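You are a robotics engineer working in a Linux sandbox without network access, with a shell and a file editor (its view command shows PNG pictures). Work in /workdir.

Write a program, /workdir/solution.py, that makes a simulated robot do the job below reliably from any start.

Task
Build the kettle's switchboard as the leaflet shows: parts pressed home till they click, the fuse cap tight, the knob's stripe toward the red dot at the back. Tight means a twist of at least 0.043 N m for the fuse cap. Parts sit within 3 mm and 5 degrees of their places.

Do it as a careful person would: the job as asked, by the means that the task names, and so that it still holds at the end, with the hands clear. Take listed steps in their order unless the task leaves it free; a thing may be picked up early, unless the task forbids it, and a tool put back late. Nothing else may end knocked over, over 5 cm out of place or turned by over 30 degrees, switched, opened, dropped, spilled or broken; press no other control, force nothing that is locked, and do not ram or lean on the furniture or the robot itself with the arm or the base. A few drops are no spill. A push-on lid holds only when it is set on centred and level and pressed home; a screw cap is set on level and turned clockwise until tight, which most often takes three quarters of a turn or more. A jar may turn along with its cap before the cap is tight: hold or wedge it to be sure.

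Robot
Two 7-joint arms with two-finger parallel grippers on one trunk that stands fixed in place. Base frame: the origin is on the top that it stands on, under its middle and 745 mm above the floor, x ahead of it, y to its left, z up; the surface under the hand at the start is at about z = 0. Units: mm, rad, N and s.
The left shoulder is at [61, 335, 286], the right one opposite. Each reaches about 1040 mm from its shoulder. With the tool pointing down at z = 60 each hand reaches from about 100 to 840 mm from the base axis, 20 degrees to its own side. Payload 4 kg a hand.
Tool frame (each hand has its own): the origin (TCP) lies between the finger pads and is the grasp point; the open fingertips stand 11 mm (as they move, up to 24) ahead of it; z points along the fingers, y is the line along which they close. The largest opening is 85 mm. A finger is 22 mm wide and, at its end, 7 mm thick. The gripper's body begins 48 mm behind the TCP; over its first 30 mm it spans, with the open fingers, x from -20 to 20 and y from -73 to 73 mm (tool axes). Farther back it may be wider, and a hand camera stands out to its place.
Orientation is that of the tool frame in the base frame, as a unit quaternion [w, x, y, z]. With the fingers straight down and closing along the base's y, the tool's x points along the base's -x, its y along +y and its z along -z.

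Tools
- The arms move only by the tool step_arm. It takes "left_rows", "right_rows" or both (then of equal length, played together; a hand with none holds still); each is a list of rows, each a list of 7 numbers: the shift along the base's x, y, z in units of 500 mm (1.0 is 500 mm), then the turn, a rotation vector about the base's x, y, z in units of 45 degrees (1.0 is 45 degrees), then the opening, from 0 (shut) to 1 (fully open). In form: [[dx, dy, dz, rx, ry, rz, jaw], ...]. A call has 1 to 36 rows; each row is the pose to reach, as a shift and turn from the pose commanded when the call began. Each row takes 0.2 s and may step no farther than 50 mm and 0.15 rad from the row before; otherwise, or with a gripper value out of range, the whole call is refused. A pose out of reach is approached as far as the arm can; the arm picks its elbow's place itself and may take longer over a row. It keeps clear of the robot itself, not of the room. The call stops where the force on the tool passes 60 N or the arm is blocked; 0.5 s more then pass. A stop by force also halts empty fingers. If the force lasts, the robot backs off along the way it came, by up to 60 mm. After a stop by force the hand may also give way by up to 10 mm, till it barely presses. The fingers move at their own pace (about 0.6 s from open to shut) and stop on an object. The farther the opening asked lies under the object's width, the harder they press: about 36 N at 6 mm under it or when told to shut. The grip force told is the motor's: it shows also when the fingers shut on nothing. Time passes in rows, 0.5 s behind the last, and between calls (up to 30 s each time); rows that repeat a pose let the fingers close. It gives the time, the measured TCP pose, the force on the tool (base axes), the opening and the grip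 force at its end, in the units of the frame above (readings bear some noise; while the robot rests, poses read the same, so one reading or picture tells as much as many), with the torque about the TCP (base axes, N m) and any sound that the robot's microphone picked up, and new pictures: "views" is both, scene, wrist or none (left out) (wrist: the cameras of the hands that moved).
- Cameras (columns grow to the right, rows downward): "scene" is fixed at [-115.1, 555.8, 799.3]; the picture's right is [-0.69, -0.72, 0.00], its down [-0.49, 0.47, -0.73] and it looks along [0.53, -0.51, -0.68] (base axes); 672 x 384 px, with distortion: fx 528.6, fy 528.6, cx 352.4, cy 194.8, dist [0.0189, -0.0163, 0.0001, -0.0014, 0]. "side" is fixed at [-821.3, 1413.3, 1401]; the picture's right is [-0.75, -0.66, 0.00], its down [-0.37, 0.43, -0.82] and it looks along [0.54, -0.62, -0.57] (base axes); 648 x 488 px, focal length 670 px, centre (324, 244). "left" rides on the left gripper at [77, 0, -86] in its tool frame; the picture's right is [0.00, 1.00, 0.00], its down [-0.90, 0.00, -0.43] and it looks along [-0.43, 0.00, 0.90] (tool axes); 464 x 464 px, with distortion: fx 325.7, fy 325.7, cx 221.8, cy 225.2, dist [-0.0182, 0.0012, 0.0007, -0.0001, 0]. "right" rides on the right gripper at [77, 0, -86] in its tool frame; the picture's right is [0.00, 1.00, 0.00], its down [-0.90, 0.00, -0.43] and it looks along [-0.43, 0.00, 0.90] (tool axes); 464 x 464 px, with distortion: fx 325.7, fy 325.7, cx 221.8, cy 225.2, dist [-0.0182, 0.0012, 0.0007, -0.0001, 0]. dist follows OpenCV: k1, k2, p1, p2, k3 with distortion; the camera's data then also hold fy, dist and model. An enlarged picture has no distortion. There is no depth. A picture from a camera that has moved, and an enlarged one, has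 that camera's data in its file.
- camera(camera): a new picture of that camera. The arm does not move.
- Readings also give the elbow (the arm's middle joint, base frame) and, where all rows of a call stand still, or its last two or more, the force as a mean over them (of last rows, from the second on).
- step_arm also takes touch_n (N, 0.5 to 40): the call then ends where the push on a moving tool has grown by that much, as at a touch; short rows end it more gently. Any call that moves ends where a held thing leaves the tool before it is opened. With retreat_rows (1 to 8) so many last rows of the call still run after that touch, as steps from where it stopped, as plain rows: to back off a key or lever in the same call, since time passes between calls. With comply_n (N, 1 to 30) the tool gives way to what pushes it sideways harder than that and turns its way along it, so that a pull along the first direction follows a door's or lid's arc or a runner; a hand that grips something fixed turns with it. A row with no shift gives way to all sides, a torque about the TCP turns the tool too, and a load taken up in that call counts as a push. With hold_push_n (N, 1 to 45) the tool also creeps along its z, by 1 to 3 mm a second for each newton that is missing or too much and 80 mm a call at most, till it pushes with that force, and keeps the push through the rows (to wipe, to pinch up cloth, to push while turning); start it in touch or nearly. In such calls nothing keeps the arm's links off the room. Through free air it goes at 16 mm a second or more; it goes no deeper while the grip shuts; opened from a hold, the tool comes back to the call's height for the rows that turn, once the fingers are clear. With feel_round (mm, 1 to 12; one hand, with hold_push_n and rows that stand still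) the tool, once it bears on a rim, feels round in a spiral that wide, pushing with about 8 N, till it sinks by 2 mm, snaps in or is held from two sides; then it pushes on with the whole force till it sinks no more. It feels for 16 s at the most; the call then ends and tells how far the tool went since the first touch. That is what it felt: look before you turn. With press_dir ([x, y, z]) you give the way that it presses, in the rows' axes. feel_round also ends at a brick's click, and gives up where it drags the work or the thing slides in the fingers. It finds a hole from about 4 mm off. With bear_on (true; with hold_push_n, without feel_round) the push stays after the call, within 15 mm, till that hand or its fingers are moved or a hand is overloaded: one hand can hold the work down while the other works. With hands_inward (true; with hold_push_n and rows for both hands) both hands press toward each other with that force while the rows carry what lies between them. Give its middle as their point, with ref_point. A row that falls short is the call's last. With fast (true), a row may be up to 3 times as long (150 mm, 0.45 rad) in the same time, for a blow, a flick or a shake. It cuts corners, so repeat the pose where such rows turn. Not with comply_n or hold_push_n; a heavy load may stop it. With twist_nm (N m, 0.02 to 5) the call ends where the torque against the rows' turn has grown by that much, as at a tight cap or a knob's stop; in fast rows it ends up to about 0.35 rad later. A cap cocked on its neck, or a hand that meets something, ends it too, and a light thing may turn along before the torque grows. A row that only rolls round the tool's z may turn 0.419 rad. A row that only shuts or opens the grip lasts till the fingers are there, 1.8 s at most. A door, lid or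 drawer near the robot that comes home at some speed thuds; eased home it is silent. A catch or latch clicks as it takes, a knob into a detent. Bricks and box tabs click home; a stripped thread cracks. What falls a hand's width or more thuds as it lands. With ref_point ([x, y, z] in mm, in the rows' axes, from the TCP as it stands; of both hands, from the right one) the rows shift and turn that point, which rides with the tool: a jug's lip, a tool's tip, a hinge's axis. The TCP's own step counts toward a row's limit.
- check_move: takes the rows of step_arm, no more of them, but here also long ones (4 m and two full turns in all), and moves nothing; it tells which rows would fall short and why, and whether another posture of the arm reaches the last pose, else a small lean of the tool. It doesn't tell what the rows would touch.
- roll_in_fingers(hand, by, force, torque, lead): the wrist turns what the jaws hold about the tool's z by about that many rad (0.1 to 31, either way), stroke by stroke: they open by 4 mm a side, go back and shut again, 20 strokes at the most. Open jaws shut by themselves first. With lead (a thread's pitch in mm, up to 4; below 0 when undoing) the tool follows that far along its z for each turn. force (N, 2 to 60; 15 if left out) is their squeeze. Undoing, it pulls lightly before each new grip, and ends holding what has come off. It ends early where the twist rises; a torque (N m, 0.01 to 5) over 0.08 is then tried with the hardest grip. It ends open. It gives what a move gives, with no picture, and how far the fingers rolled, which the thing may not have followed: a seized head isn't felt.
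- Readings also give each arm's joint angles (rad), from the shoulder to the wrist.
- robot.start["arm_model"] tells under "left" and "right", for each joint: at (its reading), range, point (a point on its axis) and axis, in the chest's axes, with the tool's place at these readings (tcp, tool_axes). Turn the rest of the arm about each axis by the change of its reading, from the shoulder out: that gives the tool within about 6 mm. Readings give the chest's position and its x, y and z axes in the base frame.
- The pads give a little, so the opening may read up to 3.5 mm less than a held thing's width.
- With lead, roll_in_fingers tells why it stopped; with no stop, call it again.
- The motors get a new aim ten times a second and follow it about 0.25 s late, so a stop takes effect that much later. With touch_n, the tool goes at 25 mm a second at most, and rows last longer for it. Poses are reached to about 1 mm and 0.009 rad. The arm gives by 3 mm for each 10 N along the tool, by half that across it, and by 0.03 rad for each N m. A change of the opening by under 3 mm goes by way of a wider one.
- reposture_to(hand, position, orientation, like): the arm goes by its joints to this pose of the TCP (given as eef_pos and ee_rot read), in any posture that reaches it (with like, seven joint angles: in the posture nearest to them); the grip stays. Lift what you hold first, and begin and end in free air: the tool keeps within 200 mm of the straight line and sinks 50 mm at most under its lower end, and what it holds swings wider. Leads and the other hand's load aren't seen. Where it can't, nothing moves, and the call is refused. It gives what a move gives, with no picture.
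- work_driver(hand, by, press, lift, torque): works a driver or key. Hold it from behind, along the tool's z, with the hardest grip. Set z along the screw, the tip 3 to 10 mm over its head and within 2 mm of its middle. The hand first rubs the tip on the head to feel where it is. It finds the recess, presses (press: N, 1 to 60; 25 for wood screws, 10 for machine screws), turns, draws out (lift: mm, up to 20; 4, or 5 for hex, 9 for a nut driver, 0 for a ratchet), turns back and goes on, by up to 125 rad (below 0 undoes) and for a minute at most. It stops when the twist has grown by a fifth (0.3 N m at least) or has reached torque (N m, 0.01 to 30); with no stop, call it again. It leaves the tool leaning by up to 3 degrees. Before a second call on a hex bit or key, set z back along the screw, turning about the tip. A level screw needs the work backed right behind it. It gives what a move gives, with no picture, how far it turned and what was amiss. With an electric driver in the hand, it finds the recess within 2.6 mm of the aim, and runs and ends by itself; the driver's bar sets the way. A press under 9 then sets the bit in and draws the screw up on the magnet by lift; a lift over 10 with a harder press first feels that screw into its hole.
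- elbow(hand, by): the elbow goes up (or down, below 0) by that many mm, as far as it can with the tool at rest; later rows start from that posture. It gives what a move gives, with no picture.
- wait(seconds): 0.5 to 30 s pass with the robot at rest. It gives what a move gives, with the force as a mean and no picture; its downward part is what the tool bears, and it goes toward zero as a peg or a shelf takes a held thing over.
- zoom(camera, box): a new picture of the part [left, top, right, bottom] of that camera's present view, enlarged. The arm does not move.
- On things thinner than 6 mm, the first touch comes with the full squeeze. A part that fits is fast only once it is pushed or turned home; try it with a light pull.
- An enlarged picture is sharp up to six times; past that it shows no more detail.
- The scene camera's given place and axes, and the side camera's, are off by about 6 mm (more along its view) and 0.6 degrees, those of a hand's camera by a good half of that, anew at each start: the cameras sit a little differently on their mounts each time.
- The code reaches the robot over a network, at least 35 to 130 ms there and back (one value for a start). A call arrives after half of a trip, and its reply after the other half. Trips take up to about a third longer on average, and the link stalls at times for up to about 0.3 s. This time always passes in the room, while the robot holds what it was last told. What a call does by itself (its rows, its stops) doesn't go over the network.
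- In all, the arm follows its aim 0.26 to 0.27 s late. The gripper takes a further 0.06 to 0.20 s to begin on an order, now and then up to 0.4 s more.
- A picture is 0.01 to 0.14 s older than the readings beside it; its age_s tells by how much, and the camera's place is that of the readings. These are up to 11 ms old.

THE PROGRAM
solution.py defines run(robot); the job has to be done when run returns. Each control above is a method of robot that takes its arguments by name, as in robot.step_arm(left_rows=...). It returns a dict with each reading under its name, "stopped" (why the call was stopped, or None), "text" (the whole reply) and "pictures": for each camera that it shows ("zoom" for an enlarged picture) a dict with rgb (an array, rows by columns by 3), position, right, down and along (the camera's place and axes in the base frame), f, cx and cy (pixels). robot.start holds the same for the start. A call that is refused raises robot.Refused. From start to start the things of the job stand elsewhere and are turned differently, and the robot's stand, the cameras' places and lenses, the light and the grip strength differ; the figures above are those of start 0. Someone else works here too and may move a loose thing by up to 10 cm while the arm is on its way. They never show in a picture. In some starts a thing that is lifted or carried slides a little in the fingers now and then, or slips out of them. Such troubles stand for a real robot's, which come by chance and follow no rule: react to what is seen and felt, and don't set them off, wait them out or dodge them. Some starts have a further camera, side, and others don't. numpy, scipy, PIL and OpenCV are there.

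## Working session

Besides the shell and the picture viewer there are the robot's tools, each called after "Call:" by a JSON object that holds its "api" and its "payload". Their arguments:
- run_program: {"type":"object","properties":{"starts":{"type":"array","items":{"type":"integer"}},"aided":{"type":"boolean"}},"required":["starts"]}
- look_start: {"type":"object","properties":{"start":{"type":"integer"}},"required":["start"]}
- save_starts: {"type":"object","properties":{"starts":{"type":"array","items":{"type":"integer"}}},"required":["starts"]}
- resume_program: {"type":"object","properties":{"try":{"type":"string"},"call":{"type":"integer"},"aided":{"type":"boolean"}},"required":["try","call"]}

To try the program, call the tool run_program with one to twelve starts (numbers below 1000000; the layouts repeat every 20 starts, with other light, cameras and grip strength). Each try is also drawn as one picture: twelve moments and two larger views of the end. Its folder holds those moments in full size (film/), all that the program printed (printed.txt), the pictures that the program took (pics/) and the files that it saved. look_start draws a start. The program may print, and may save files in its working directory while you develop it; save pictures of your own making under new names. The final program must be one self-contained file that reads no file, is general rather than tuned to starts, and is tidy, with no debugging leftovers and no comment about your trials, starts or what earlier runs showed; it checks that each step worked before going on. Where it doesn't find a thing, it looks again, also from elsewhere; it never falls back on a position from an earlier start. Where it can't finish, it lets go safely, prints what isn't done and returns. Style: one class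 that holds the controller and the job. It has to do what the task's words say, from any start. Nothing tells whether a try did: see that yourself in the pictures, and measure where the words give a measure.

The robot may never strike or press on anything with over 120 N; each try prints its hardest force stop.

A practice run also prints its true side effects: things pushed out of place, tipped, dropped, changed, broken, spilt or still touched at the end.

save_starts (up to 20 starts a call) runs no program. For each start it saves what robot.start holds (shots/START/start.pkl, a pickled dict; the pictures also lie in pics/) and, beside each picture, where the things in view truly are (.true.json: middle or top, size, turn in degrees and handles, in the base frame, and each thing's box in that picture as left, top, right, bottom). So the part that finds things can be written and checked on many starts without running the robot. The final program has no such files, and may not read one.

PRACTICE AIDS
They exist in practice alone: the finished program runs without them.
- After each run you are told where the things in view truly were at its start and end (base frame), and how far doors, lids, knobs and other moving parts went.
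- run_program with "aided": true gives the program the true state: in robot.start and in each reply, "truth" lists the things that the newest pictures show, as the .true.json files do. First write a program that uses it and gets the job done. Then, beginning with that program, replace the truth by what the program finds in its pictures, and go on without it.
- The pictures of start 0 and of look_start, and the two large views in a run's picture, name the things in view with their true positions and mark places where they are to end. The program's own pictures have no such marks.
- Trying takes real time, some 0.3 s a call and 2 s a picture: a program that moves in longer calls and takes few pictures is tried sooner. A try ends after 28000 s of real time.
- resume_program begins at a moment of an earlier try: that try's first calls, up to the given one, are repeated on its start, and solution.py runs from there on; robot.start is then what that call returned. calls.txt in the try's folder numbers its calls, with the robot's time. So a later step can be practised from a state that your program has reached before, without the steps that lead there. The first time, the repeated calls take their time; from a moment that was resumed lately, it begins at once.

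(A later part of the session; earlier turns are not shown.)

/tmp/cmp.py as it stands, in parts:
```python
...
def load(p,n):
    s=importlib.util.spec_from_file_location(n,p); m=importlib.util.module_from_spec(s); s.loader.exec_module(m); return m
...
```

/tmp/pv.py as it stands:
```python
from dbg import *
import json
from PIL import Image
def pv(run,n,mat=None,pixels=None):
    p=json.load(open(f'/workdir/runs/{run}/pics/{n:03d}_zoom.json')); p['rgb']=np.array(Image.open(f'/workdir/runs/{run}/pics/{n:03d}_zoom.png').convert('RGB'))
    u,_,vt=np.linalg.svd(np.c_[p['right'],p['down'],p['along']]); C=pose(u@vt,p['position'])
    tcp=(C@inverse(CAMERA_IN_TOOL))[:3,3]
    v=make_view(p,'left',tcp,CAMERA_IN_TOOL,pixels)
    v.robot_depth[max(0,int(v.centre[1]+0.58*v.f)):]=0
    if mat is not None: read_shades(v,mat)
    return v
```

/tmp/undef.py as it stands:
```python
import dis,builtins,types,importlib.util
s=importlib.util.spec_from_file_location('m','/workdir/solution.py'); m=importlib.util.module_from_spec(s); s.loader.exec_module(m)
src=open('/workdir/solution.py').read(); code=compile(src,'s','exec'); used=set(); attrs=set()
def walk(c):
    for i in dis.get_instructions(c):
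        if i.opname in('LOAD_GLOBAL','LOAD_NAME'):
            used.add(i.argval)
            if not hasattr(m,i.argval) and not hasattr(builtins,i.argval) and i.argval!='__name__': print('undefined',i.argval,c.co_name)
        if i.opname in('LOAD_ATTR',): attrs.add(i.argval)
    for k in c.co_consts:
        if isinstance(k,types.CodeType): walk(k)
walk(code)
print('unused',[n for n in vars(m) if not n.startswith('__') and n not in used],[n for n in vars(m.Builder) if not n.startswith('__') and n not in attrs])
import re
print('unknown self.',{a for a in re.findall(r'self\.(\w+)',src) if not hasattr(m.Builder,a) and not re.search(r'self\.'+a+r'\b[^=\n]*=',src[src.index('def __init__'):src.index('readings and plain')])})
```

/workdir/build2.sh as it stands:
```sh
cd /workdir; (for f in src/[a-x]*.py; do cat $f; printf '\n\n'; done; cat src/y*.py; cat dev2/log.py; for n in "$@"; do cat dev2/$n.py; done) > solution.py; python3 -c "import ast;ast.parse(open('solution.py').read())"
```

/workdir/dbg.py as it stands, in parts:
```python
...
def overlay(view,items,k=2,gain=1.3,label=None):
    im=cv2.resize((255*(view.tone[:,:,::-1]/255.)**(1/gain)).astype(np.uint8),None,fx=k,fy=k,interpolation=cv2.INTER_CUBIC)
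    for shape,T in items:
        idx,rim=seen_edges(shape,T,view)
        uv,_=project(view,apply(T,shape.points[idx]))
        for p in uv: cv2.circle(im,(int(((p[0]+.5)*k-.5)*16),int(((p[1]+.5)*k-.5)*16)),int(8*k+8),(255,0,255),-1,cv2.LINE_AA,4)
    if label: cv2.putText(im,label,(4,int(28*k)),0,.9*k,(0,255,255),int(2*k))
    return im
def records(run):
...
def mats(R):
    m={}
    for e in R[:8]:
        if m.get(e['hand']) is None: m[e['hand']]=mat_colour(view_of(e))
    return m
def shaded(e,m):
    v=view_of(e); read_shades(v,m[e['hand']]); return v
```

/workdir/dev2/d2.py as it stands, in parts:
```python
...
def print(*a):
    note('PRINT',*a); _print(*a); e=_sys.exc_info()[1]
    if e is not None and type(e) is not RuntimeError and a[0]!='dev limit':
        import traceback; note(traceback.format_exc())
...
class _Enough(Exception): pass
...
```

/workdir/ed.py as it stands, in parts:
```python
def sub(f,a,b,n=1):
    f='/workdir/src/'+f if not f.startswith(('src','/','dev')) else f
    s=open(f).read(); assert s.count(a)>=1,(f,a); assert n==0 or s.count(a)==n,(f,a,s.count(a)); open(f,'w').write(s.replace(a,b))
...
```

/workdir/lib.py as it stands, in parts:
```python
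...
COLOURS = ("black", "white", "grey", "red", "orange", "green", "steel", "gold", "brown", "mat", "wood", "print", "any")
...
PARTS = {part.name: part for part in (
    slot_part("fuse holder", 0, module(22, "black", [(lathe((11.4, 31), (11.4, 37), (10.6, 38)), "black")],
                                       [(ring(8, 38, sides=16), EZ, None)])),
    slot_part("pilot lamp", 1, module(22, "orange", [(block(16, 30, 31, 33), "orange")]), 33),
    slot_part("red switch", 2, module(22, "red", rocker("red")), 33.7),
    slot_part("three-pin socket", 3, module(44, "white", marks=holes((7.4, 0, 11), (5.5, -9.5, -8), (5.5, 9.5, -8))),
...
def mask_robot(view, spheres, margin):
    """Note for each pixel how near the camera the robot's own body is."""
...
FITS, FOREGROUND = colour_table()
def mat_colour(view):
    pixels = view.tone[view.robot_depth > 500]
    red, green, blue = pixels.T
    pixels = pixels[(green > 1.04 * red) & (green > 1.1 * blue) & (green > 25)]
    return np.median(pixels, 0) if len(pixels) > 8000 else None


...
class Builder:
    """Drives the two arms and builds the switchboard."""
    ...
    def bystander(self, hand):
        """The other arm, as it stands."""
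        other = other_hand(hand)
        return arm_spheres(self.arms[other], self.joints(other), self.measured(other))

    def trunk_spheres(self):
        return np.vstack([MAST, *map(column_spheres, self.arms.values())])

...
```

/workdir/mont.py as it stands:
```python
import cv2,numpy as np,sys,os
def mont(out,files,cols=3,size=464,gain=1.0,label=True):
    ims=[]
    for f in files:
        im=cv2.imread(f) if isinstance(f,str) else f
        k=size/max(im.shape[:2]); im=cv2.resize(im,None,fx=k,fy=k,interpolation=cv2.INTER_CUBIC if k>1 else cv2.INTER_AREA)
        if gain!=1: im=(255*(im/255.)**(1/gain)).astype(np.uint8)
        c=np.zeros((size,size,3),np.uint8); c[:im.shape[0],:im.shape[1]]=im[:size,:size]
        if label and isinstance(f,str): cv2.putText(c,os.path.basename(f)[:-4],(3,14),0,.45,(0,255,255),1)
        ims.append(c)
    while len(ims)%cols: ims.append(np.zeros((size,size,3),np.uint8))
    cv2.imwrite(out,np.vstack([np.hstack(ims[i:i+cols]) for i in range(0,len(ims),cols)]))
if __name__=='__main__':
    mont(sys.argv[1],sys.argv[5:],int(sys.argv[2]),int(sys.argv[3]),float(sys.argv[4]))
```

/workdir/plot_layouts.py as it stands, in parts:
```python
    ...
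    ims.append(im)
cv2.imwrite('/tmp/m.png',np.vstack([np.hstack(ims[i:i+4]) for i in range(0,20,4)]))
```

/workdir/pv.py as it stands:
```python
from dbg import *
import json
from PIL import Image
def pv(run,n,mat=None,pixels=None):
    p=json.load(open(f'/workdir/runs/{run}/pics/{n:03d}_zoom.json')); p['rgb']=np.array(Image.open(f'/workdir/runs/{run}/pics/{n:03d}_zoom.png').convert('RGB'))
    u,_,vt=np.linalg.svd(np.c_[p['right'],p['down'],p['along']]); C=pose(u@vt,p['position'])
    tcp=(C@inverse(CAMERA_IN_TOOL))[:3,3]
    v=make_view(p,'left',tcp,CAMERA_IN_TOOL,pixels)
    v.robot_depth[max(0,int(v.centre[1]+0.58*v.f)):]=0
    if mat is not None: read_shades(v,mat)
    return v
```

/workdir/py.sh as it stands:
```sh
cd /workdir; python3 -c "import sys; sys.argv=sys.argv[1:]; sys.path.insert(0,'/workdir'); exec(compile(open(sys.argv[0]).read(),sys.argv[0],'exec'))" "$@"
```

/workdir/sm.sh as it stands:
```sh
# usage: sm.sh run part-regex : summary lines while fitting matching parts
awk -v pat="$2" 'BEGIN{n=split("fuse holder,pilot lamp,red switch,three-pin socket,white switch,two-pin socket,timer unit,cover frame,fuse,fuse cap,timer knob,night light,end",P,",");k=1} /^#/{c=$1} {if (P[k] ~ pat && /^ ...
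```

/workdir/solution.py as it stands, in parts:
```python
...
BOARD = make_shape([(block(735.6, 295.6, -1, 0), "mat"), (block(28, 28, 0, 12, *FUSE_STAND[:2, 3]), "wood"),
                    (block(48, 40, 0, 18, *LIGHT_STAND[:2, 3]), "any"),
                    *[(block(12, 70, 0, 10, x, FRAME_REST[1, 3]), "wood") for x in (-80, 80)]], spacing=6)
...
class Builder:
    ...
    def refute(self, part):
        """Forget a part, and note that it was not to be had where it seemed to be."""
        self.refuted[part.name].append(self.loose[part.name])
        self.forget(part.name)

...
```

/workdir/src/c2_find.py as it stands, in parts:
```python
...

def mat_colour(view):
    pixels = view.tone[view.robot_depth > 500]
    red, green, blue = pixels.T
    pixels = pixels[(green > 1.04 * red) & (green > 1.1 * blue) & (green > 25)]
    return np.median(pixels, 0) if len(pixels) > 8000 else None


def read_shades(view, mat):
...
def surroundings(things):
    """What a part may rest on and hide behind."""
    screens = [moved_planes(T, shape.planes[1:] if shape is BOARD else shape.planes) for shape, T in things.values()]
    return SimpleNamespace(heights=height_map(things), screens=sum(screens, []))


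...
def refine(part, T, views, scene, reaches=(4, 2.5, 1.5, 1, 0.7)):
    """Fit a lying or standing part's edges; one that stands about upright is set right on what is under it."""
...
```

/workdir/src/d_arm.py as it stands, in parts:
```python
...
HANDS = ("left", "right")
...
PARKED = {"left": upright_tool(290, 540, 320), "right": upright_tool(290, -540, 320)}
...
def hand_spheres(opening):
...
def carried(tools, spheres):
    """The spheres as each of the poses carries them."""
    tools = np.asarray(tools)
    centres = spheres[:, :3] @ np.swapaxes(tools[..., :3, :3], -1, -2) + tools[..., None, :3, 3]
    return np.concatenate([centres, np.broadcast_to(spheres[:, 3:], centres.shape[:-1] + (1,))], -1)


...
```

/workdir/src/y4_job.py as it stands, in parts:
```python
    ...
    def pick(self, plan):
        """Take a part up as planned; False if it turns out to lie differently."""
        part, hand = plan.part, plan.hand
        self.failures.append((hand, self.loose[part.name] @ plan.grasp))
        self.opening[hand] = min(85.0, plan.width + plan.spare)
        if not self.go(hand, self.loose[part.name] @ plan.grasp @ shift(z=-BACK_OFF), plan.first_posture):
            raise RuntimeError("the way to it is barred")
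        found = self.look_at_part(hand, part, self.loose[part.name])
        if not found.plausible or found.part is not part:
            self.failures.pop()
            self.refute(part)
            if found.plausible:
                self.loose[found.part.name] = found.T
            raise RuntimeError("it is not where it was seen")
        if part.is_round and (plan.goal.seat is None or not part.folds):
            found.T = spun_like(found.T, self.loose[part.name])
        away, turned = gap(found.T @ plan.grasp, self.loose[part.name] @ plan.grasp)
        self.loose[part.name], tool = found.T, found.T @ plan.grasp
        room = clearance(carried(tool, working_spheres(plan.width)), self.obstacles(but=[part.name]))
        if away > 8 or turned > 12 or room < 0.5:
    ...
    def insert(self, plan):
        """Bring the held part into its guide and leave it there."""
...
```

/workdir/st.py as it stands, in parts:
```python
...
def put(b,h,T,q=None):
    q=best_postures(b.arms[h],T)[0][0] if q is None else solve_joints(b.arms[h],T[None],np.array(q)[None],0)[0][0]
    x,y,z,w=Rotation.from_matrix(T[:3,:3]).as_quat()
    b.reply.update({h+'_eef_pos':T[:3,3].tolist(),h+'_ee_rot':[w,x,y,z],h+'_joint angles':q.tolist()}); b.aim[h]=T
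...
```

```bash
cd /workdir && cat > /tmp/x.py <<'EOF'
from pv import *
from st import put
run='046_start66'
st=pickle.load(open('/workdir/shots/6/start.pkl','rb'))
b=Builder(SimpleNamespace(start=st,Refused=ValueError)); b.reply=dict(st)
for h in HANDS: put(b,h,PARKED[h])
m=mat_colour(pv(run,13)); ims=[]
for n in (313,329):
  for hand in HANDS:
    v=pv(run,n,m); print(v.tool[:3,3], v.tool[:3,2])
    fingers=hand_spheres(60)
    for nm,sp in (('trunk',b.trunk_spheres()),('by',b.bystander(hand)),('fingers',carried(v.tool, fingers[fingers[:, 2] > -95]))):
        v.robot_depth[:]=1e4
        mask_robot(v,sp,2.5); print(n,hand,nm,(v.robot_depth<5000).mean(),v.robot_depth.min())
EOF
sh py.sh /tmp/x.py; cat dev2/d2.py; grep -n "MAST\b" -B1 -A3 src/d_arm.py | head -30
```

```text
[ 95.355 180.867  86.38 ] [ 0.232  0.091 -0.969]
313 left trunk 0.0 10000.0
313 left by 0.0 10000.0
313 left fingers 0.08068891200951249 93.36832
[ 95.355 180.867  86.38 ] [ 0.232  0.091 -0.969]
313 right trunk 0.0 10000.0
313 right by 0.0 10000.0
313 right fingers 0.08068891200951249 93.36832
[ 97.46  183.341  86.126] [ 0.229  0.081 -0.97 ]
329 left trunk 0.0 10000.0
329 left by 0.0 10000.0
329 left fingers 0.07683839922711058 93.36832
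[ 97.46  183.341  86.126] [ 0.229  0.081 -0.97 ]
329 right trunk 0.0 10000.0
329 right by 0.0 10000.0
329 right fingers 0.07683839922711058 93.36832
_print=print
def print(*a):
    note('PRINT',*a); _print(*a); e=_sys.exc_info()[1]
    if e is not None and type(e) is not RuntimeError and a[0]!='dev limit':
        import traceback; note(traceback.format_exc())
def _wrap(name,show):
    f=getattr(Builder,name)
    def g(self,*a,**k):
        r=f(self,*a,**k)
        try: note('>>',name,show(self,r,*a,**k))
        except Exception as e: note('>>',name,'?',repr(e))
        return r
    setattr(Builder,name,g)
def _p(T): return f"{np.round(T[:3,3],1).tolist()} tilt {tilt(T):.1f} yaw {np.degrees(np.arctan2(T[1,0],T[0,0])):.1f}"
def _t(T): return f"{np.round(T[:3,3],2).tolist()} r{np.round(np.degrees(rotvec(T)),1).tolist()}"
_wrap('survey',lambda b,r: f"board {_p(b.board)} case {_p(b.case)} leaflet {_p(b.leaflet)}")
def _snap(b,tag):
    d={k:v for k,v in b.__dict__.items() if k not in('robot','troubles','lenses','reply','held','_rng')}; d['reply']={k:v for k,v in b.reply.items() if k!='pictures'}
    _pickle.dump(d,open(f'{tag}{b._n}.pkl','wb')); return ''
_wrap('search',lambda b,r,part: _snap(b,'state')+part.name+' '+'; '.join(f"{n} {_p(T)}" for n,T in b.loose.items()))
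_wrap('plan',lambda b,r,part,**k: f"{part.name} none" if r is None else f"{part.name} {r.hand} cost {r.cost:.2f} w {r.width:.0f} spare {r.spare} grasp {_t(r.grasp@DOWN)} slant {slant(b.loose[part.name]@r.grasp):.0f} {'seat' if r.goal.seat is not None else 'rest'} {_p(r.goal.T)}")
_wrap('look_at_part',lambda b,r,h,part,T: f"{part.name} sup {r.support:.2f} col {r.colour:.2f} {_p(r.T)} moved {np.round(gap(r.T,T),1)}")
_wrap('sight_held',lambda b,r,v: f"{_t(DOWN@b.held.T)} sure {b.held.sure} at {_p(b.measured(b.held.hand)@b.held.T)}")
_wrap('sight_case',lambda b,r,v: f"{r} {np.round(b.case[:3,3],2)} {np.degrees(np.arctan2(b.case[1,0],b.case[0,0])):.2f}")
_wrap('fit',lambda b,r,part: f"========== {part.name} done")
_wrap('fit_in_place',lambda b,r,part,places,v: f"{part.name} sup {r.support:.2f} col {r.colour:.2f} {_p(inverse(places[0])@r.T)}")
_wrap("inspect",lambda b,r,part,*a: f"{part.name} {r:.1f} {b.sounds}")
_foc=find_on_case
def find_on_case(part,*a):
    r=_foc(part,*a); note('>> find_on_case',f"{part.name} sup {r.support:.2f} col {r.colour:.2f} {_p(r.T)}"); return r
_fw=Builder.find_way
def _fw2(self,hand,goal,posture,roundabout=False):
    r=_fw(self,hand,goal,posture,roundabout)
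    if r is None or r[1]: note('>> find_way',hand,'NONE' if r is None else f"swings {len(r[1])}",_p(self.aim[hand]),'->',_p(goal))
    if r is None:
        d={k:v for k,v in self.__dict__.items() if k not in('robot','troubles','lenses','reply','held')}; d['reply']={k:v for k,v in self.reply.items() if k!='pictures'}
        _pickle.dump((d,self.held and (self.held.part.name,self.held.T,self.held.hand),hand,goal,posture),open(f'way{self._n}.pkl','wb'))
    return r
Builder.find_way=_fw2
_reckon=Builder.reckon
def _reck(self,hand,path,arrived):
    r=_reckon(self,hand,path,arrived); M=self.measured(hand); A=path[-1] if arrived else r
    _f.seek(_f.tell()-1); note(f" e={np.round(M[:3,3]-A[:3,3],1).tolist()}"); return r
Builder.reckon=_reck
class _Enough(Exception): pass
_advance=Builder.advance
def _adv(self,part):
    if self.reply['time_s']>LIMIT: raise _Enough()
    self._tries=getattr(self,'_tries',{}); self._tries[part.name]=self._tries.get(part.name,0)+1
    if self._tries[part.name]>12: raise _Enough()
    return _advance(self,part)
Builder.advance=_adv
LIMIT=1500
def run(robot):
    try: Builder(robot).build()
    except _Enough: print('dev limit')
    except BaseException:
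        import traceback; note(traceback.format_exc()); raise
    finally: dump()
_fc=find_caught
def find_caught(part,seat,*a):
    r=_fc(part,seat,*a); note('>> find_caught',f"{part.name} sup {r.support:.2f} col {r.colour:.2f} {_p(inverse(seat)@r.T)}"); return r
182-                float)
183:MAST = np.vstack([chain((0, 0, 15), (0, 0, 75), 47, 3), chain((55, 0, 105), (-100, 0, 105), 32, 6),
184-                  chain((0, 0, 130), (-170, 0, 780), 24, 18), [(-140, 0, 880, 90)]])
185-
186-
```

```bash
cd /workdir && cat > dev2/stop2.py <<'EOF'
_adv0=Builder.advance
def _adv1(self,part):
    if part.name=='timer unit' or getattr(self,'_tries',{}).get('two-pin socket',0)>=2: raise _Enough()
    return _adv0(self,part)
Builder.advance=_adv1
EOF
sh build2.sh d2 stop2
```

```text
(no output)
```

Call:
{"api": "run_program", "payload": {"starts": [66]}}

```text
start 66: the program ran to its end; ended at 422 s after 285 calls; force stops 0; side effects: none; picture: runs/047_start66/film.png
truly, at the start (base frame, mm): fuse middle [385.0, 200.0, 27.0], turned -90.0 degrees; fuse holder middle [398.0, 127.0, 28.0], turned -151.0 degrees; pilot lamp middle [104.0, -30.0, 17.0], turned 4.0 degrees; red switch middle [321.0, -311.0, 26.0], turned 46.0 degrees; three-pin socket middle [379.0, 286.0, 16.0], turned -31.0 degrees; white switch middle [155.0, 49.0, 26.0], turned -158.0 degrees; two-pin socket middle [115.0, 189.0, 20.0], turned 22.0 degrees; timer unit middle [400.0, -327.0, 30.0], turned -73.0 degrees; cover frame middle [205.0, -110.0, 24.0], turned -90.0 degrees; fuse cap middle [229.0, 142.0, 20.0], turned -177.0 degrees; timer knob middle [343.0, -415.0, 18.0], turned 131.0 degrees; night light middle [287.0, -472.0, 34.0], turned -175.0 degrees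; leaflet middle [564.0, -281.0, 133.0], turned -91.0 degrees; switchboard case middle [330.0, -110.0, 34.0], turned -90.0 degrees; green work board middle [290.0, -110.0, 14.0], turned -90.0 degrees
truly, at the end (base frame, mm): fuse middle [385.0, 200.0, 27.0], turned -90.0 degrees; fuse holder middle [330.0, -9.0, 58.0], turned -90.0 degrees; pilot lamp middle [330.0, -32.0, 56.0], turned -90.0 degrees; red switch middle [330.0, -54.0, 56.0], turned 89.0 degrees; three-pin socket middle [330.0, -88.0, 55.0], turned -90.0 degrees; white switch middle [330.0, -122.0, 56.0], turned 90.0 degrees; two-pin socket middle [115.0, 189.0, 20.0], turned 21.0 degrees; timer unit middle [400.0, -327.0, 30.0], turned -73.0 degrees; cover frame middle [205.0, -110.0, 24.0], turned -90.0 degrees; fuse cap middle [229.0, 142.0, 20.0], turned -177.0 degrees; timer knob middle [343.0, -415.0, 18.0], turned 131.0 degrees; night light middle [287.0, -472.0, 34.0], turned -175.0 degrees; green work board middle [290.0, -110.0, 14.0], turned -90.0 degrees; switchboard case middle [330.0, -110.0, 34.0], turned -90.0 degrees
Trouble with the pilot lamp: it is not where it was seen.
Trouble with the two-pin socket: it is not where it was seen.
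Trouble with the two-pin socket: it is not where it was seen.
dev limit
```

```bash
cd /workdir; sh sm.sh 047_start66 'two-pin|pilot' 260 | cut -c1-330
```

```text
#132 plan pilot lamp right cost 2.29 w 40 spare 18 grasp [13.63,-0.0,49.32] r[23.5,-0.0,178.5] slant 15 seat [330.1,-31.5,49.0] tilt 0.0 yaw -90.1
#134 look_at_part pilot lamp sup 0.81 col -0.20 [103.3,-30.4,-0.0] tilt 0.0 yaw 4.3 moved [0.7 0.4]
#134 PRINT Trouble with the pilot lamp: it is not where it was seen.
#151 search pilot lamp fuse [385.1,200.3,9.0] tilt 0.0 yaw -90.1; two-pin socket [118.7,190.3,3.8] tilt 14.4 yaw -158.3; three-pin socket [379.1,285.9,0.0] tilt 0.0 yaw -30.7; fuse cap [229.5,142.0,9.0] tilt 0.0 yaw -2.8; red switch [321.4,-311.2,9.0] tilt 0.0
#151 plan pilot lamp left cost 2.34 w 40 spare 18 grasp [13.63,-0.0,49.32] r[23.5,-0.0,178.5] slant 15 seat [330.1,-31.5,49.0] tilt 0.0 yaw -90.1
#153 look_at_part pilot lamp sup 0.81 col 0.86 [103.1,-29.8,-0.0] tilt 0.0 yaw 4.5 moved [1.  0.2]
#157 find_way left swings 1 [117.0,-28.6,79.2] tilt 165.1 yaw 4.4 -> [330.1,-45.6,150.5] tilt 165.1 yaw -90.1
#161 sight_held [0.54,-0.42,-51.48] r[-23.4,-0.0,-178.5] sure True at [331.3,-31.6,99.5] tilt 0.2 yaw -90.3
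#165 sight_held [2.05,-0.37,-53.0] r[-22.2,-0.0,-178.6] sure False at [330.5,-30.2,61.4] tilt 0.4 yaw -89.7
#170 sight_held [1.4,-0.5,-51.93] r[-22.2,-0.0,-178.6] sure True at [331.3,-32.5,61.7] tilt 0.2 yaw -90.1
#181 fit_in_place pilot lamp sup 0.82 col 0.45 [0.4,0.2,-0.0] tilt 0.0 yaw 0.2
#181 inspect pilot lamp 0.2 ['snap']
#181 fit ========== pilot lamp done
#264 plan two-pin socket right cost 0.50 w 40 spare 18 grasp [0.0,0.0,40.53] r[0.0,0.0,180.0] slant 14 seat [330.4,-155.2,49.0] tilt 0.0 yaw 90.1
#269 look_at_part two-pin socket sup 0.71 col -0.74 [119.5,191.0,4.2] tilt 14.3 yaw -158.7 moved [1.2 0.7]
#269 PRINT Trouble with the two-pin socket: it is not where it was seen.
#279 search two-pin socket fuse [385.1,200.3,9.0] tilt 0.0 yaw -90.1; fuse cap [229.5,142.0,9.0] tilt 0.0 yaw -2.8; timer knob [200.0,-171.6,26.2] tilt 53.9 yaw -13.3; cover frame [205.8,-109.9,19.0] tilt 0.0 yaw -89.9; two-pin socket [118.6,190.3,4.7] tilt 14
#279 plan two-pin socket right cost 0.50 w 40 spare 18 grasp [0.0,0.0,40.53] r[0.0,0.0,0.0] slant 14 seat [330.4,-155.2,49.0] tilt 0.0 yaw -89.9
#284 look_at_part two-pin socket sup 0.75 col -0.68 [118.9,191.3,4.8] tilt 14.1 yaw 21.3 moved [1.  0.5]
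#284 PRINT Trouble with the two-pin socket: it is not where it was seen.
#285 PRINT dev limit
```

```bash
cd /workdir && grep -n "look_at_part" runs/047_start66/log.txt | grep zoom | tail -8; cat > /tmp/x.py <<'EOF'
from dbg import *
run='047_start66'
R=records(run); m=mats(R); print(m)
import re
st=pickle.load(open(sorted(glob.glob(f'/workdir/runs/{run}/state*.pkl'))[-1],'rb')); print(st['mat'])
part=PARTS['two-pin socket']; ims=[]
for i,e in enumerate(R):
    if e['who']=='look_at_part' and e['point'] is not None and e['point'][0]<140 or i<2:
        v=shaded(e,st['mat'])
        print(i,e['n'],e['hand'],e['point'],(v.robot_depth<5000).mean())
        ims.append(overlay(v,[],1))
        ims.append(np.uint8(255*np.dstack([FITS[COLOURS.index(c)][v.shade] for c in ('grey','mat','orange')])))
        c=(v.size/2).astype(int)+(30,0)
        px=v.tone[c[1]-5:c[1]+5,c[0]-5:c[0]+5].reshape(-1,3).mean(0); l=np.log(px+6)-np.log(st['mat'][e['hand']]+6); print('  face',px,l[0]-l[1],l[1]-l[2],l.mean())
mont('/tmp/m.png',ims,6,250)
EOF
sh py.sh /tmp/x.py
```

```text
121:#111 cpu=0.0 zoom right v71 look_at_part [398. 127.  28.] 91.61000000000001
154:#134 cpu=0.0 zoom right v77 look_at_part [104. -30.  16.] 91.61000000000001
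177:#153 cpu=0.0 zoom left v90 look_at_part [104. -31.  16.] 91.61000000000001
220:#183 cpu=0.0 zoom left v98 look_at_part [ 321. -311.   26.] 91.61000000000001
255:#208 cpu=0.0 zoom left v104 look_at_part [379. 286.  15.] 96.81
288:#231 cpu=0.0 zoom left v110 look_at_part [155.  49.  26.] 91.61000000000001
340:#269 cpu=0.0 zoom right v120 look_at_part [115. 189.  19.] 96.81
359:#284 cpu=0.0 zoom right v125 look_at_part [115. 189.  20.] 96.81
{'left': array([67.085, 93.855, 70.924], dtype=float32), 'right': array([114.382, 120.8  , 100.019], dtype=float32)}
{'left': array([67.087, 93.861, 70.926], dtype=float32), 'right': array([114.522, 120.895, 100.249], dtype=float32)}
0 10 left None 0.22352482164090368
  face [66.155 93.039 70.087] -0.004576206 0.0027065277 -0.010685444
1 15 right None 0.22352482164090368
  face [65.31  99.552 79.316] -0.34063768 0.035256863 -0.3094584
77 134 right [104.038 -30.5    16.5  ] 0.17750445897740785
  face [106.222  63.567  15.731] 0.5297141 0.9859524 -0.75315076
90 153 left [103.779 -30.507  16.5  ] 0.15487514863258026
  face [105.342  57.882  12.709] 0.86769485 0.9671202 -0.4798824
120 269 right [115.083 188.873  18.781] 0.07814357907253269
  face [68.857 78.373 69.806] -0.06813383 -0.07051802 -0.4073259
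125 284 right [115.031 188.907  19.598] 0.08111623067776456
  face [59.845 68.299 60.744] -0.06927347 -0.070342064 -0.5349035
```

View /tmp/m.png

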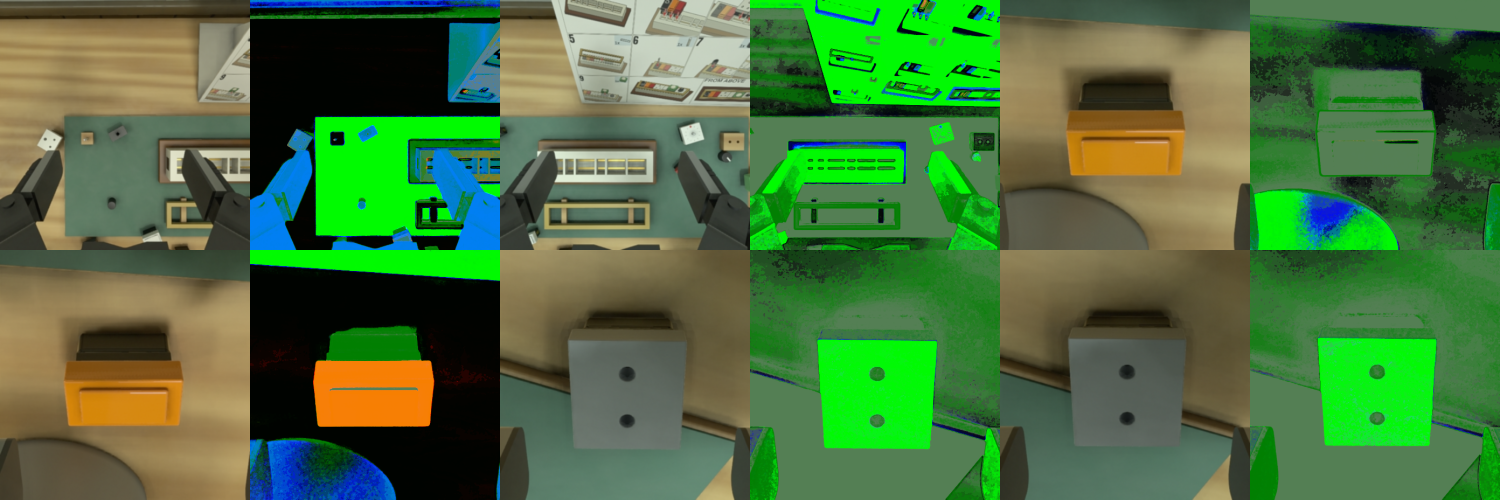

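```bash
cd /workdir && cat src/y3_plan.py; cat > /tmp/x.py <<'EOF'
from pv import *
import os,re
seen={}
for d in sorted(glob.glob('/workdir/runs/0[2-4]*_start*')):
    s=int(d.split('start')[1]); fs=sorted(glob.glob(d+'/pics/*_zoom.png'))
    if len(fs)>10: seen[s]=(os.path.basename(d),[int(os.path.basename(f)[:3]) for f in fs if int(os.path.basename(f).split('_')[0])<60][:2])
def new(view):
    pixels = view.tone[view.robot_depth > 500]
    red, green, blue = pixels.T
    greenness = np.log((green+6)/(red+6))*((green > 1.1 * blue) & (green > 25))
    level=np.sort(greenness)[-4000]
    pixels = pixels[greenness>max(0.04,level-0.12)]
    return np.median(pixels,0),len(pixels),level
for s,(run,ns) in sorted(seen.items()):
    out=[]
    for n in ns:
        v=pv(run,n)
        fingers=hand_spheres(85); mask_robot(v,carried(v.tool, fingers[fingers[:, 2] > -95]),2.5)
        o=mat_colour(v); m,k,l=new(v)
        out.append(f"{np.round(m).astype(int).tolist()} n={k//1000}k lvl {l:.2f} G/R {np.log((m[1]+6)/(m[0]+6)):.2f} G/B {m[1]/m[2]:.2f} d={'-' if o is None else np.abs(o-m).max().round(1)}")
    print(s,' | '.join(out))
EOF
sh py.sh /tmp/x.py
```

```text
    # ------------------------------------------------------------ choosing a hand and a grip

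    def free_spots(self, part, near):
        """A few flat places with room around them, within easy reach and not far from a point."""
        heights = height_map(self.things(but=[part.name]))
        spots = np.array([(x, y, 0.0) for x in range(200, 500, 12) for y in range(-400, 360, 12)])
        levels = height_under(heights, spots[:, None] + ring(66, 0, sides=12))
        spots[:, 2] = levels[:, 0]
        tall = [(planes, corners) for planes, corners in self.obstacles(but=[part.name])
                if corners[:, 2].max() > BOARD_TOP + 1]
        room = clearance(np.c_[spots + 10 * EZ, np.full(len(spots), 35)][:, None], tall)
        by_leaflet = np.maximum(0, spots[:, 0] - self.leaflet[0, 3] + 130)
        merit = room - 0.03 * np.linalg.norm(spots - near, axis=1) - 0.3 * by_leaflet
        chosen = []
        for i in np.argsort(-merit):
            if (len(chosen) < 4 and room[i] > 3 and np.ptp(levels[i]) < 1
                    and all(np.linalg.norm(spots[i] - spot) > 90 for spot in chosen)):
                chosen.append(spots[i])
        return chosen

    def destinations(self, part, T):
        """Where a part that lies at T may be taken: its seat, or a place for a new grip."""
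        goals = [SimpleNamespace(T=shift(z=part.release) @ self.case @ seat, seat=seat, cost=0, weight=2.5,
                                 steepest=20 if part.stand is None else 50) for seat in seats(part)]
        solids, room_to_right = self.obstacles(but=[part.name]), {}
        rests = [(self.board @ FRAME_REST @ seat, 3) for seat in seats(FRAME)]
        for place, cost in rests if part is FRAME else resting_places(part, T, self.free_spots(part, T[:3, 3])):
            tools = righting_tools(part, place)
            key = (*np.round(tools[0, :2, 3] / 30), *np.round(place[:3, 2], 1))
            if key not in room_to_right:
                room_to_right[key] = (tilt(place) < 45
                                      or clearance(carried(tools, PALM), solids, self.trunk_spheres()).max() > 22)
            if room_to_right[key]:
                goals.append(SimpleNamespace(T=shift(z=0.6) @ place, seat=None, cost=cost, weight=0.6,
                                             steepest=STEEPEST))
        return goals

    def reach(self, hand, tool, solids):
        """For either bend of the wrist the easiest posture in which an arm backs off from a tool pose, and its cost."""
        arm, bystander, found = self.arms[hand], self.parked_spheres[other_hand(hand)], {}
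        if clearance(carried([tool, tool @ shift(z=-BACK_OFF), shift(z=120) @ tool], PALM), (), bystander).min() > 30:
            way_out = [shift(z=30) @ tool, tool @ shift(z=-BACK_OFF)]
            for posture, cost in best_postures(arm, tool)[:5]:
                Q = None if bend(posture) in found else track(arm, way_out, posture)
                if Q is not None and self.room_for_links(hand, np.vstack([posture, Q]), solids, bystander).min() > 12:
                    found[bend(posture)] = Q[-1], cost
        return found

    def best_move(self, part, T, destinations):
        """The hand, the grip and the destination that bring a part on from T at the least cost, if there are any."""
        solids, trunk = self.obstacles(but=[part.name]), self.trunk_spheres() + (0, 0, 0, BODY_MARGIN)
        options, postures = [], {}
        for hold in holds_for(part, T):
            hold.spheres, tools = working_spheres(hold.width), T @ hold.tools
            hold.costs += cramp(tools, hold.spheres, solids, trunk) + 0.6 * (slant(tools[0]) / 45) ** 2
            for goal in destinations if np.isfinite(hold.costs).any() else ():
                lean = slant(goal.T @ hold.tools[0])
                if lean < goal.steepest and (goal.seat is None or not hold.is_makeshift):
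                    options.append((hold.costs.min() + goal.cost + goal.weight * (lean / 45) ** 2, hold, goal))

        def postures_for(hand, tool):
            key = (hand, *np.round(tool[:3, :3] * 20).flat, *np.round(tool[:3, 3] / 12))
            if key not in postures:
                postures[key] = self.reach(hand, tool, solids)
            return postures[key]

        best = SimpleNamespace(cost=np.inf)
        for least, hold, goal in sorted(options, key=lambda option: option[0]):
            if least > best.cost - 0.3:
                break
            costs = least - hold.costs.min() + hold.costs + cramp(goal.T @ hold.tools, hold.spheres, solids, trunk)
            grasp = hold.tools[costs.argmin()]
            for hand in HANDS:
                cost = costs.min() + 0.1 * self.is_parked(hand) + 1.5 * sum(
                    failed == hand and np.less(gap(tool, T @ grasp), (40, 25)).all() for failed, tool in self.failures)
                for side, (first, strain) in postures_for(hand, T @ grasp).items() if cost < best.cost else ():
                    if cost + strain < best.cost and side in postures_for(hand, goal.T @ grasp):
                        second, further = postures_for(hand, goal.T @ grasp)[side]
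                        total = cost + strain + further + 0.04 * np.abs(first - second).sum()
                        if total < best.cost:
                            best = SimpleNamespace(cost=total, part=part, hand=hand, grasp=grasp, width=hold.width,
                                                   goal=goal, first_posture=first, second_posture=second)
        if np.isinf(best.cost):
            return None
        tools = (T @ best.grasp)[None]
        best.spare = next((spare for spare in (18, 14, 10)
                           if cramp(tools, working_spheres(best.width, spare + 4), solids, trunk)[0] < np.inf), SPARE)
        return best

    def plan(self, part, to_seat=True):
        """The best move for a loose part that does not lay it down where it cannot be righted from."""
        T = self.loose[part.name]
        goals = [goal for goal in self.destinations(part, T) if to_seat or goal.seat is None]
        moves = [self.best_move(part, T, goals)]
        while moves[-1] and len(moves) < 12:
            place = moves[-1].goal.T
            onward = [goal for goal in self.destinations(part, place)
                      if steps_to_upright(goal.T) < steps_to_upright(place)]
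            if not steps_to_upright(place) or self.best_move(part, place, onward):
                return moves[-1]
            goals = [goal for goal in goals
                     if beside(goal.T, place) > 45 or angle_between(goal.T[:3, 2], place[:3, 2]) > 20]
            moves.append(self.best_move(part, T, goals))
        return moves[0]

    def plan_room(self, part):
        """A plan that takes a neighbour away from a part that no hand gets at."""
        points = apply(self.loose[part.name], part.shape.points)
        gaps = {name: np.linalg.norm(points - apply(T, PARTS[name].shape.middle), axis=1).min()
                for name, T in self.loose.items() if name not in (part.name, FRAME.name, FUSE.name)}
        for name in sorted(gaps, key=gaps.get):
            plan = gaps[name] < 65 and self.plan(PARTS[name], to_seat=False)
            if plan:
                return plan
        self.refute(part)
        raise RuntimeError("no hand can get at it")
1 [81, 100, 73] n=49k lvl 0.22 G/R 0.20 G/B 1.38 d=0.30000001192092896 | [74, 96, 73] n=44k lvl 0.26 G/R 0.24 G/B 1.31 d=0.30000001192092896
2 [84, 110, 78] n=47k lvl 0.27 G/R 0.26 G/B 1.40 d=0.30000001192092896 | [89, 115, 80] n=53k lvl 0.27 G/R 0.24 G/B 1.44 d=0.800000011920929
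3 [70, 89, 65] n=49k lvl 0.25 G/R 0.23 G/B 1.36 d=0.10000000149011612 | [60, 89, 69] n=51k lvl 0.38 G/R 0.36 G/B 1.28 d=7.900000095367432
4 [59, 77, 55] n=48k lvl 0.26 G/R 0.24 G/B 1.40 d=0.20000000298023224 | [60, 77, 53] n=51k lvl 0.25 G/R 0.23 G/B 1.47 d=0.20000000298023224
5 [63, 87, 64] n=41k lvl 0.31 G/R 0.30 G/B 1.35 d=0.20000000298023224 | [60, 79, 56] n=41k lvl 0.28 G/R 0.25 G/B 1.41 d=0.4000000059604645
6 [78, 100, 71] n=40k lvl 0.24 G/R 0.23 G/B 1.40 d=0.20000000298023224 | [61, 80, 57] n=40k lvl 0.27 G/R 0.25 G/B 1.41 d=0.4000000059604645
7 [37, 51, 35] n=54k lvl 0.30 G/R 0.28 G/B 1.47 d=0.10000000149011612 | [57, 73, 50] n=44k lvl 0.26 G/R 0.23 G/B 1.46 d=0.20000000298023224
9 [91, 118, 86] n=40k lvl 0.26 G/R 0.25 G/B 1.37 d=0.20000000298023224 | [82, 104, 74] n=41k lvl 0.24 G/R 0.22 G/B 1.41 d=0.6000000238418579
10 [84, 109, 77] n=39k lvl 0.25 G/R 0.24 G/B 1.41 d=0.10000000149011612 | [70, 91, 64] n=40k lvl 0.27 G/R 0.24 G/B 1.43 d=0.20000000298023224
11 [87, 117, 88] n=45k lvl 0.31 G/R 0.28 G/B 1.34 d=0.6000000238418579 | [88, 119, 88] n=39k lvl 0.31 G/R 0.28 G/B 1.36 d=0.4000000059604645
12 [69, 88, 63] n=46k lvl 0.25 G/R 0.23 G/B 1.41 d=0.20000000298023224 | [61, 77, 53] n=46k lvl 0.23 G/R 0.21 G/B 1.43 d=0.20000000298023224
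13 [65, 90, 67] n=43k lvl 0.32 G/R 0.30 G/B 1.35 d=0.20000000298023224 | [63, 83, 61] n=36k lvl 0.28 G/R 0.26 G/B 1.36 d=0.5
14 [66, 83, 59] n=48k lvl 0.23 G/R 0.21 G/B 1.41 d=0.10000000149011612 | [66, 83, 58] n=44k lvl 0.24 G/R 0.22 G/B 1.43 d=0.20000000298023224
15 [52, 68, 46] n=50k lvl 0.27 G/R 0.24 G/B 1.48 d=0.20000000298023224 | [59, 76, 52] n=44k lvl 0.26 G/R 0.24 G/B 1.45 d=0.20000000298023224
16 [72, 87, 56] n=39k lvl 0.19 G/R 0.17 G/B 1.55 d=0.10000000149011612 | [64, 84, 58] n=39k lvl 0.26 G/R 0.24 G/B 1.45 d=0.20000000298023224
17 [72, 95, 69] n=37k lvl 0.27 G/R 0.26 G/B 1.37 d=0.20000000298023224 | [61, 79, 55] n=40k lvl 0.26 G/R 0.24 G/B 1.44 d=0.30000001192092896
18 [84, 111, 81] n=40k lvl 0.27 G/R 0.26 G/B 1.36 d=0.4000000059604645 | [85, 109, 78] n=40k lvl 0.25 G/R 0.23 G/B 1.40 d=0.20000000298023224
19 [82, 100, 69] n=40k lvl 0.20 G/R 0.19 G/B 1.44 d=0.20000000298023224 | [80, 99, 70] n=41k lvl 0.22 G/R 0.20 G/B 1.41 d=0.20000000298023224
39 [63, 82, 57] n=40k lvl 0.26 G/R 0.24 G/B 1.43 d=0.30000001192092896 | [70, 89, 63] n=40k lvl 0.25 G/R 0.23 G/B 1.42 d=0.20000000298023224
40 [74, 94, 67] n=50k lvl 0.25 G/R 0.22 G/B 1.41 d=0.30000001192092896 | [67, 86, 61] n=43k lvl 0.26 G/R 0.23 G/B 1.41 d=0.30000001192092896
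41 [73, 93, 68] n=47k lvl 0.25 G/R 0.22 G/B 1.37 d=0.5 | [71, 91, 65] n=45k lvl 0.25 G/R 0.23 G/B 1.40 d=0.30000001192092896
42 [91, 123, 87] n=47k lvl 0.30 G/R 0.29 G/B 1.41 d=0.4000000059604645 | [74, 98, 68] n=53k lvl 0.28 G/R 0.25 G/B 1.43 d=0.6000000238418579
43 [77, 102, 73] n=48k lvl 0.27 G/R 0.26 G/B 1.39 d=0.20000000298023224 | [79, 101, 71] n=54k lvl 0.25 G/R 0.23 G/B 1.42 d=0.4000000059604645
44 [65, 89, 64] n=47k lvl 0.32 G/R 0.30 G/B 1.40 d=0.10000000149011612 | [69, 84, 58] n=50k lvl 0.21 G/R 0.19 G/B 1.47 d=0.20000000298023224
45 [94, 124, 87] n=39k lvl 0.28 G/R 0.27 G/B 1.43 d=0.20000000298023224 | [91, 119, 81] n=41k lvl 0.27 G/R 0.25 G/B 1.46 d=0.8999999761581421
46 [78, 104, 74] n=40k lvl 0.28 G/R 0.27 G/B 1.40 d=0.30000001192092896 | [85, 108, 74] n=40k lvl 0.24 G/R 0.22 G/B 1.45 d=0.5
47 [70, 91, 64] n=53k lvl 0.26 G/R 0.24 G/B 1.41 d=0.30000001192092896 | [78, 98, 70] n=44k lvl 0.24 G/R 0.21 G/B 1.40 d=0.20000000298023224
48 [70, 89, 62] n=47k lvl 0.23 G/R 0.22 G/B 1.44 d=0.10000000149011612 | [72, 93, 64] n=50k lvl 0.26 G/R 0.24 G/B 1.44 d=0.5
49 [75, 94, 68] n=41k lvl 0.23 G/R 0.22 G/B 1.40 d=0.20000000298023224 | [61, 75, 51] n=40k lvl 0.21 G/R 0.19 G/B 1.47 d=0.30000001192092896
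50 [83, 104, 74] n=40k lvl 0.23 G/R 0.22 G/B 1.41 d=0.20000000298023224 | [70, 89, 64] n=40k lvl 0.25 G/R 0.23 G/B 1.39 d=0.20000000298023224
51 [78, 99, 69] n=45k lvl 0.25 G/R 0.23 G/B 1.44 d=0.4000000059604645 | [71, 93, 66] n=39k lvl 0.28 G/R 0.26 G/B 1.41 d=0.30000001192092896
52 [68, 91, 66] n=45k lvl 0.29 G/R 0.27 G/B 1.39 d=0.5 | [69, 91, 67] n=47k lvl 0.28 G/R 0.26 G/B 1.36 d=0.30000001192092896
53 [64, 82, 59] n=42k lvl 0.25 G/R 0.23 G/B 1.39 d=0.30000001192092896 | [64, 82, 60] n=36k lvl 0.25 G/R 0.23 G/B 1.36 d=0.30000001192092896
54 [57, 74, 52] n=48k lvl 0.26 G/R 0.24 G/B 1.42 d=0.20000000298023224 | [58, 76, 53] n=45k lvl 0.28 G/R 0.25 G/B 1.43 d=0.20000000298023224
55 [66, 85, 58] n=51k lvl 0.25 G/R 0.23 G/B 1.46 d=0.20000000298023224 | [52, 70, 48] n=45k lvl 0.30 G/R 0.27 G/B 1.44 d=0.20000000298023224
56 [79, 103, 73] n=41k lvl 0.25 G/R 0.24 G/B 1.40 d=0.30000001192092896 | [75, 97, 69] n=40k lvl 0.26 G/R 0.24 G/B 1.41 d=0.20000000298023224
57 [70, 96, 69] n=37k lvl 0.31 G/R 0.29 G/B 1.38 d=0.20000000298023224 | [56, 76, 55] n=38k lvl 0.30 G/R 0.28 G/B 1.39 d=0.4000000059604645
58 [92, 119, 84] n=41k lvl 0.25 G/R 0.24 G/B 1.42 d=0.20000000298023224 | [80, 94, 62] n=39k lvl 0.18 G/R 0.16 G/B 1.52 d=0.10000000149011612
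59 [96, 127, 92] n=41k lvl 0.28 G/R 0.26 G/B 1.38 d=0.5 | [78, 99, 69] n=41k lvl 0.25 G/R 0.23 G/B 1.44 d=0.20000000298023224
60 [59, 76, 55] n=49k lvl 0.26 G/R 0.24 G/B 1.40 d=0.20000000298023224 | [68, 86, 61] n=44k lvl 0.24 G/R 0.21 G/B 1.41 d=0.20000000298023224
61 [64, 87, 62] n=49k lvl 0.31 G/R 0.29 G/B 1.40 d=0.30000001192092896 | [60, 72, 46] n=44k lvl 0.18 G/R 0.16 G/B 1.55 d=0.10000000149011612
62 [71, 93, 66] n=46k lvl 0.26 G/R 0.25 G/B 1.41 d=0.20000000298023224 | [68, 92, 66] n=51k lvl 0.30 G/R 0.28 G/B 1.39 d=0.699999988079071
63 [95, 121, 84] n=47k lvl 0.25 G/R 0.23 G/B 1.44 d=0.30000001192092896 | [82, 108, 76] n=53k lvl 0.28 G/R 0.26 G/B 1.42 d=0.4000000059604645
64 [74, 105, 78] n=47k lvl 0.34 G/R 0.33 G/B 1.34 d=0.30000001192092896 | [50, 70, 50] n=50k lvl 0.33 G/R 0.30 G/B 1.40 d=0.4000000059604645
65 [66, 88, 64] n=40k lvl 0.27 G/R 0.26 G/B 1.38 d=0.20000000298023224 | [60, 85, 65] n=42k lvl 0.34 G/R 0.32 G/B 1.30 d=0.30000001192092896
66 [67, 94, 71] n=40k lvl 0.33 G/R 0.31 G/B 1.32 d=0.30000001192092896 | [63, 95, 76] n=41k lvl 0.40 G/R 0.38 G/B 1.25 d=51.29999923706055
67 [73, 92, 65] n=54k lvl 0.23 G/R 0.21 G/B 1.40 d=0.20000000298023224 | [57, 74, 51] n=43k lvl 0.27 G/R 0.24 G/B 1.44 d=0.20000000298023224
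68 [65, 84, 57] n=47k lvl 0.26 G/R 0.24 G/B 1.47 d=0.20000000298023224 | [66, 88, 61] n=50k lvl 0.29 G/R 0.27 G/B 1.43 d=0.5
69 [83, 110, 79] n=40k lvl 0.28 G/R 0.27 G/B 1.39 d=0.30000001192092896 | [80, 102, 71] n=39k lvl 0.25 G/R 0.23 G/B 1.44 d=0.6000000238418579
```

```bash
cd /workdir && cat > /tmp/e.py <<'EOF'
import sys; sys.path.insert(0,'/workdir')
from ed import *
sub('c2_find.py','''def mat_colour(view):
    pixels = view.tone[view.robot_depth > 500]
    red, green, blue = pixels.T
    pixels = pixels[(green > 1.04 * red) & (green > 1.1 * blue) & (green > 25)]
''','''def mat_colour(view):
    """The colour of the greenest large area in a view, if there is one; paper may look greenish as well."""
    pixels = view.tone[view.robot_depth > 500]
    red, green, blue = pixels.T + 6
    greenness = np.log(green / red) * (green > 1.1 * blue) * (green > 30)
    pixels = pixels[greenness > max(0.04, np.percentile(greenness, 97.5) - 0.12)]
''')
sub('y4_job.py','''            self.failures.pop()
            self.refute(part)
            if found.plausible:''','''            self.refute(part)
            if found.plausible:''')
EOF
python3 /tmp/e.py && sh final.sh && python3 /tmp/undef.py; awk 'length>120{print FILENAME": "FNR}' src/*.py; diff solution.py keep/solution_046.py
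cat > /tmp/x.py <<'EOF'
from pv import *
for run,ns in (('046_start66',(13,20)),):
    for n in ns:
        v=pv(run,n); fingers=hand_spheres(85); mask_robot(v,carried(v.tool, fingers[fingers[:, 2] > -95]),2.5); print(mat_colour(v))
R=records('047_start66'); m=mats(R); print(m)
part=PARTS['two-pin socket']
for i in (120,125):
    e=R[i]; v=shaded(e,m); scene=surroundings({'board':(BOARD,e['board'])})
    f=refine(part,e['loose'][part.name],[v],scene); print(f.support,f.colour,f.plausible)
EOF
sh py.sh /tmp/x.py; cp solution.py keep/solution_048.py; cp -r src keep/src_048
```

```text
unused ['run'] []
unknown self. set()
579d578
<     """The colour of the greenest large area in a view, if there is one; paper may look greenish as well."""
581,583c580,581
<     red, green, blue = pixels.T + 6
<     greenness = np.log(green / red) * (green > 1.1 * blue) * (green > 30)
<     pixels = pixels[greenness > max(0.04, np.percentile(greenness, 97.5) - 0.12)]
---
>     red, green, blue = pixels.T
>     pixels = pixels[(green > 1.04 * red) & (green > 1.1 * blue) & (green > 25)]
2007a2006
>             self.failures.pop()
[67.112 94.214 71.231]
[63.261 95.294 75.997]
{'left': array([67.117, 94.114, 71.187], dtype=float32), 'right': array([63.221, 95.32 , 76.021], dtype=float32)}
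0.7140467433835594 0.6079678354105933 True
0.746762727537705 0.521830372161875 True
```

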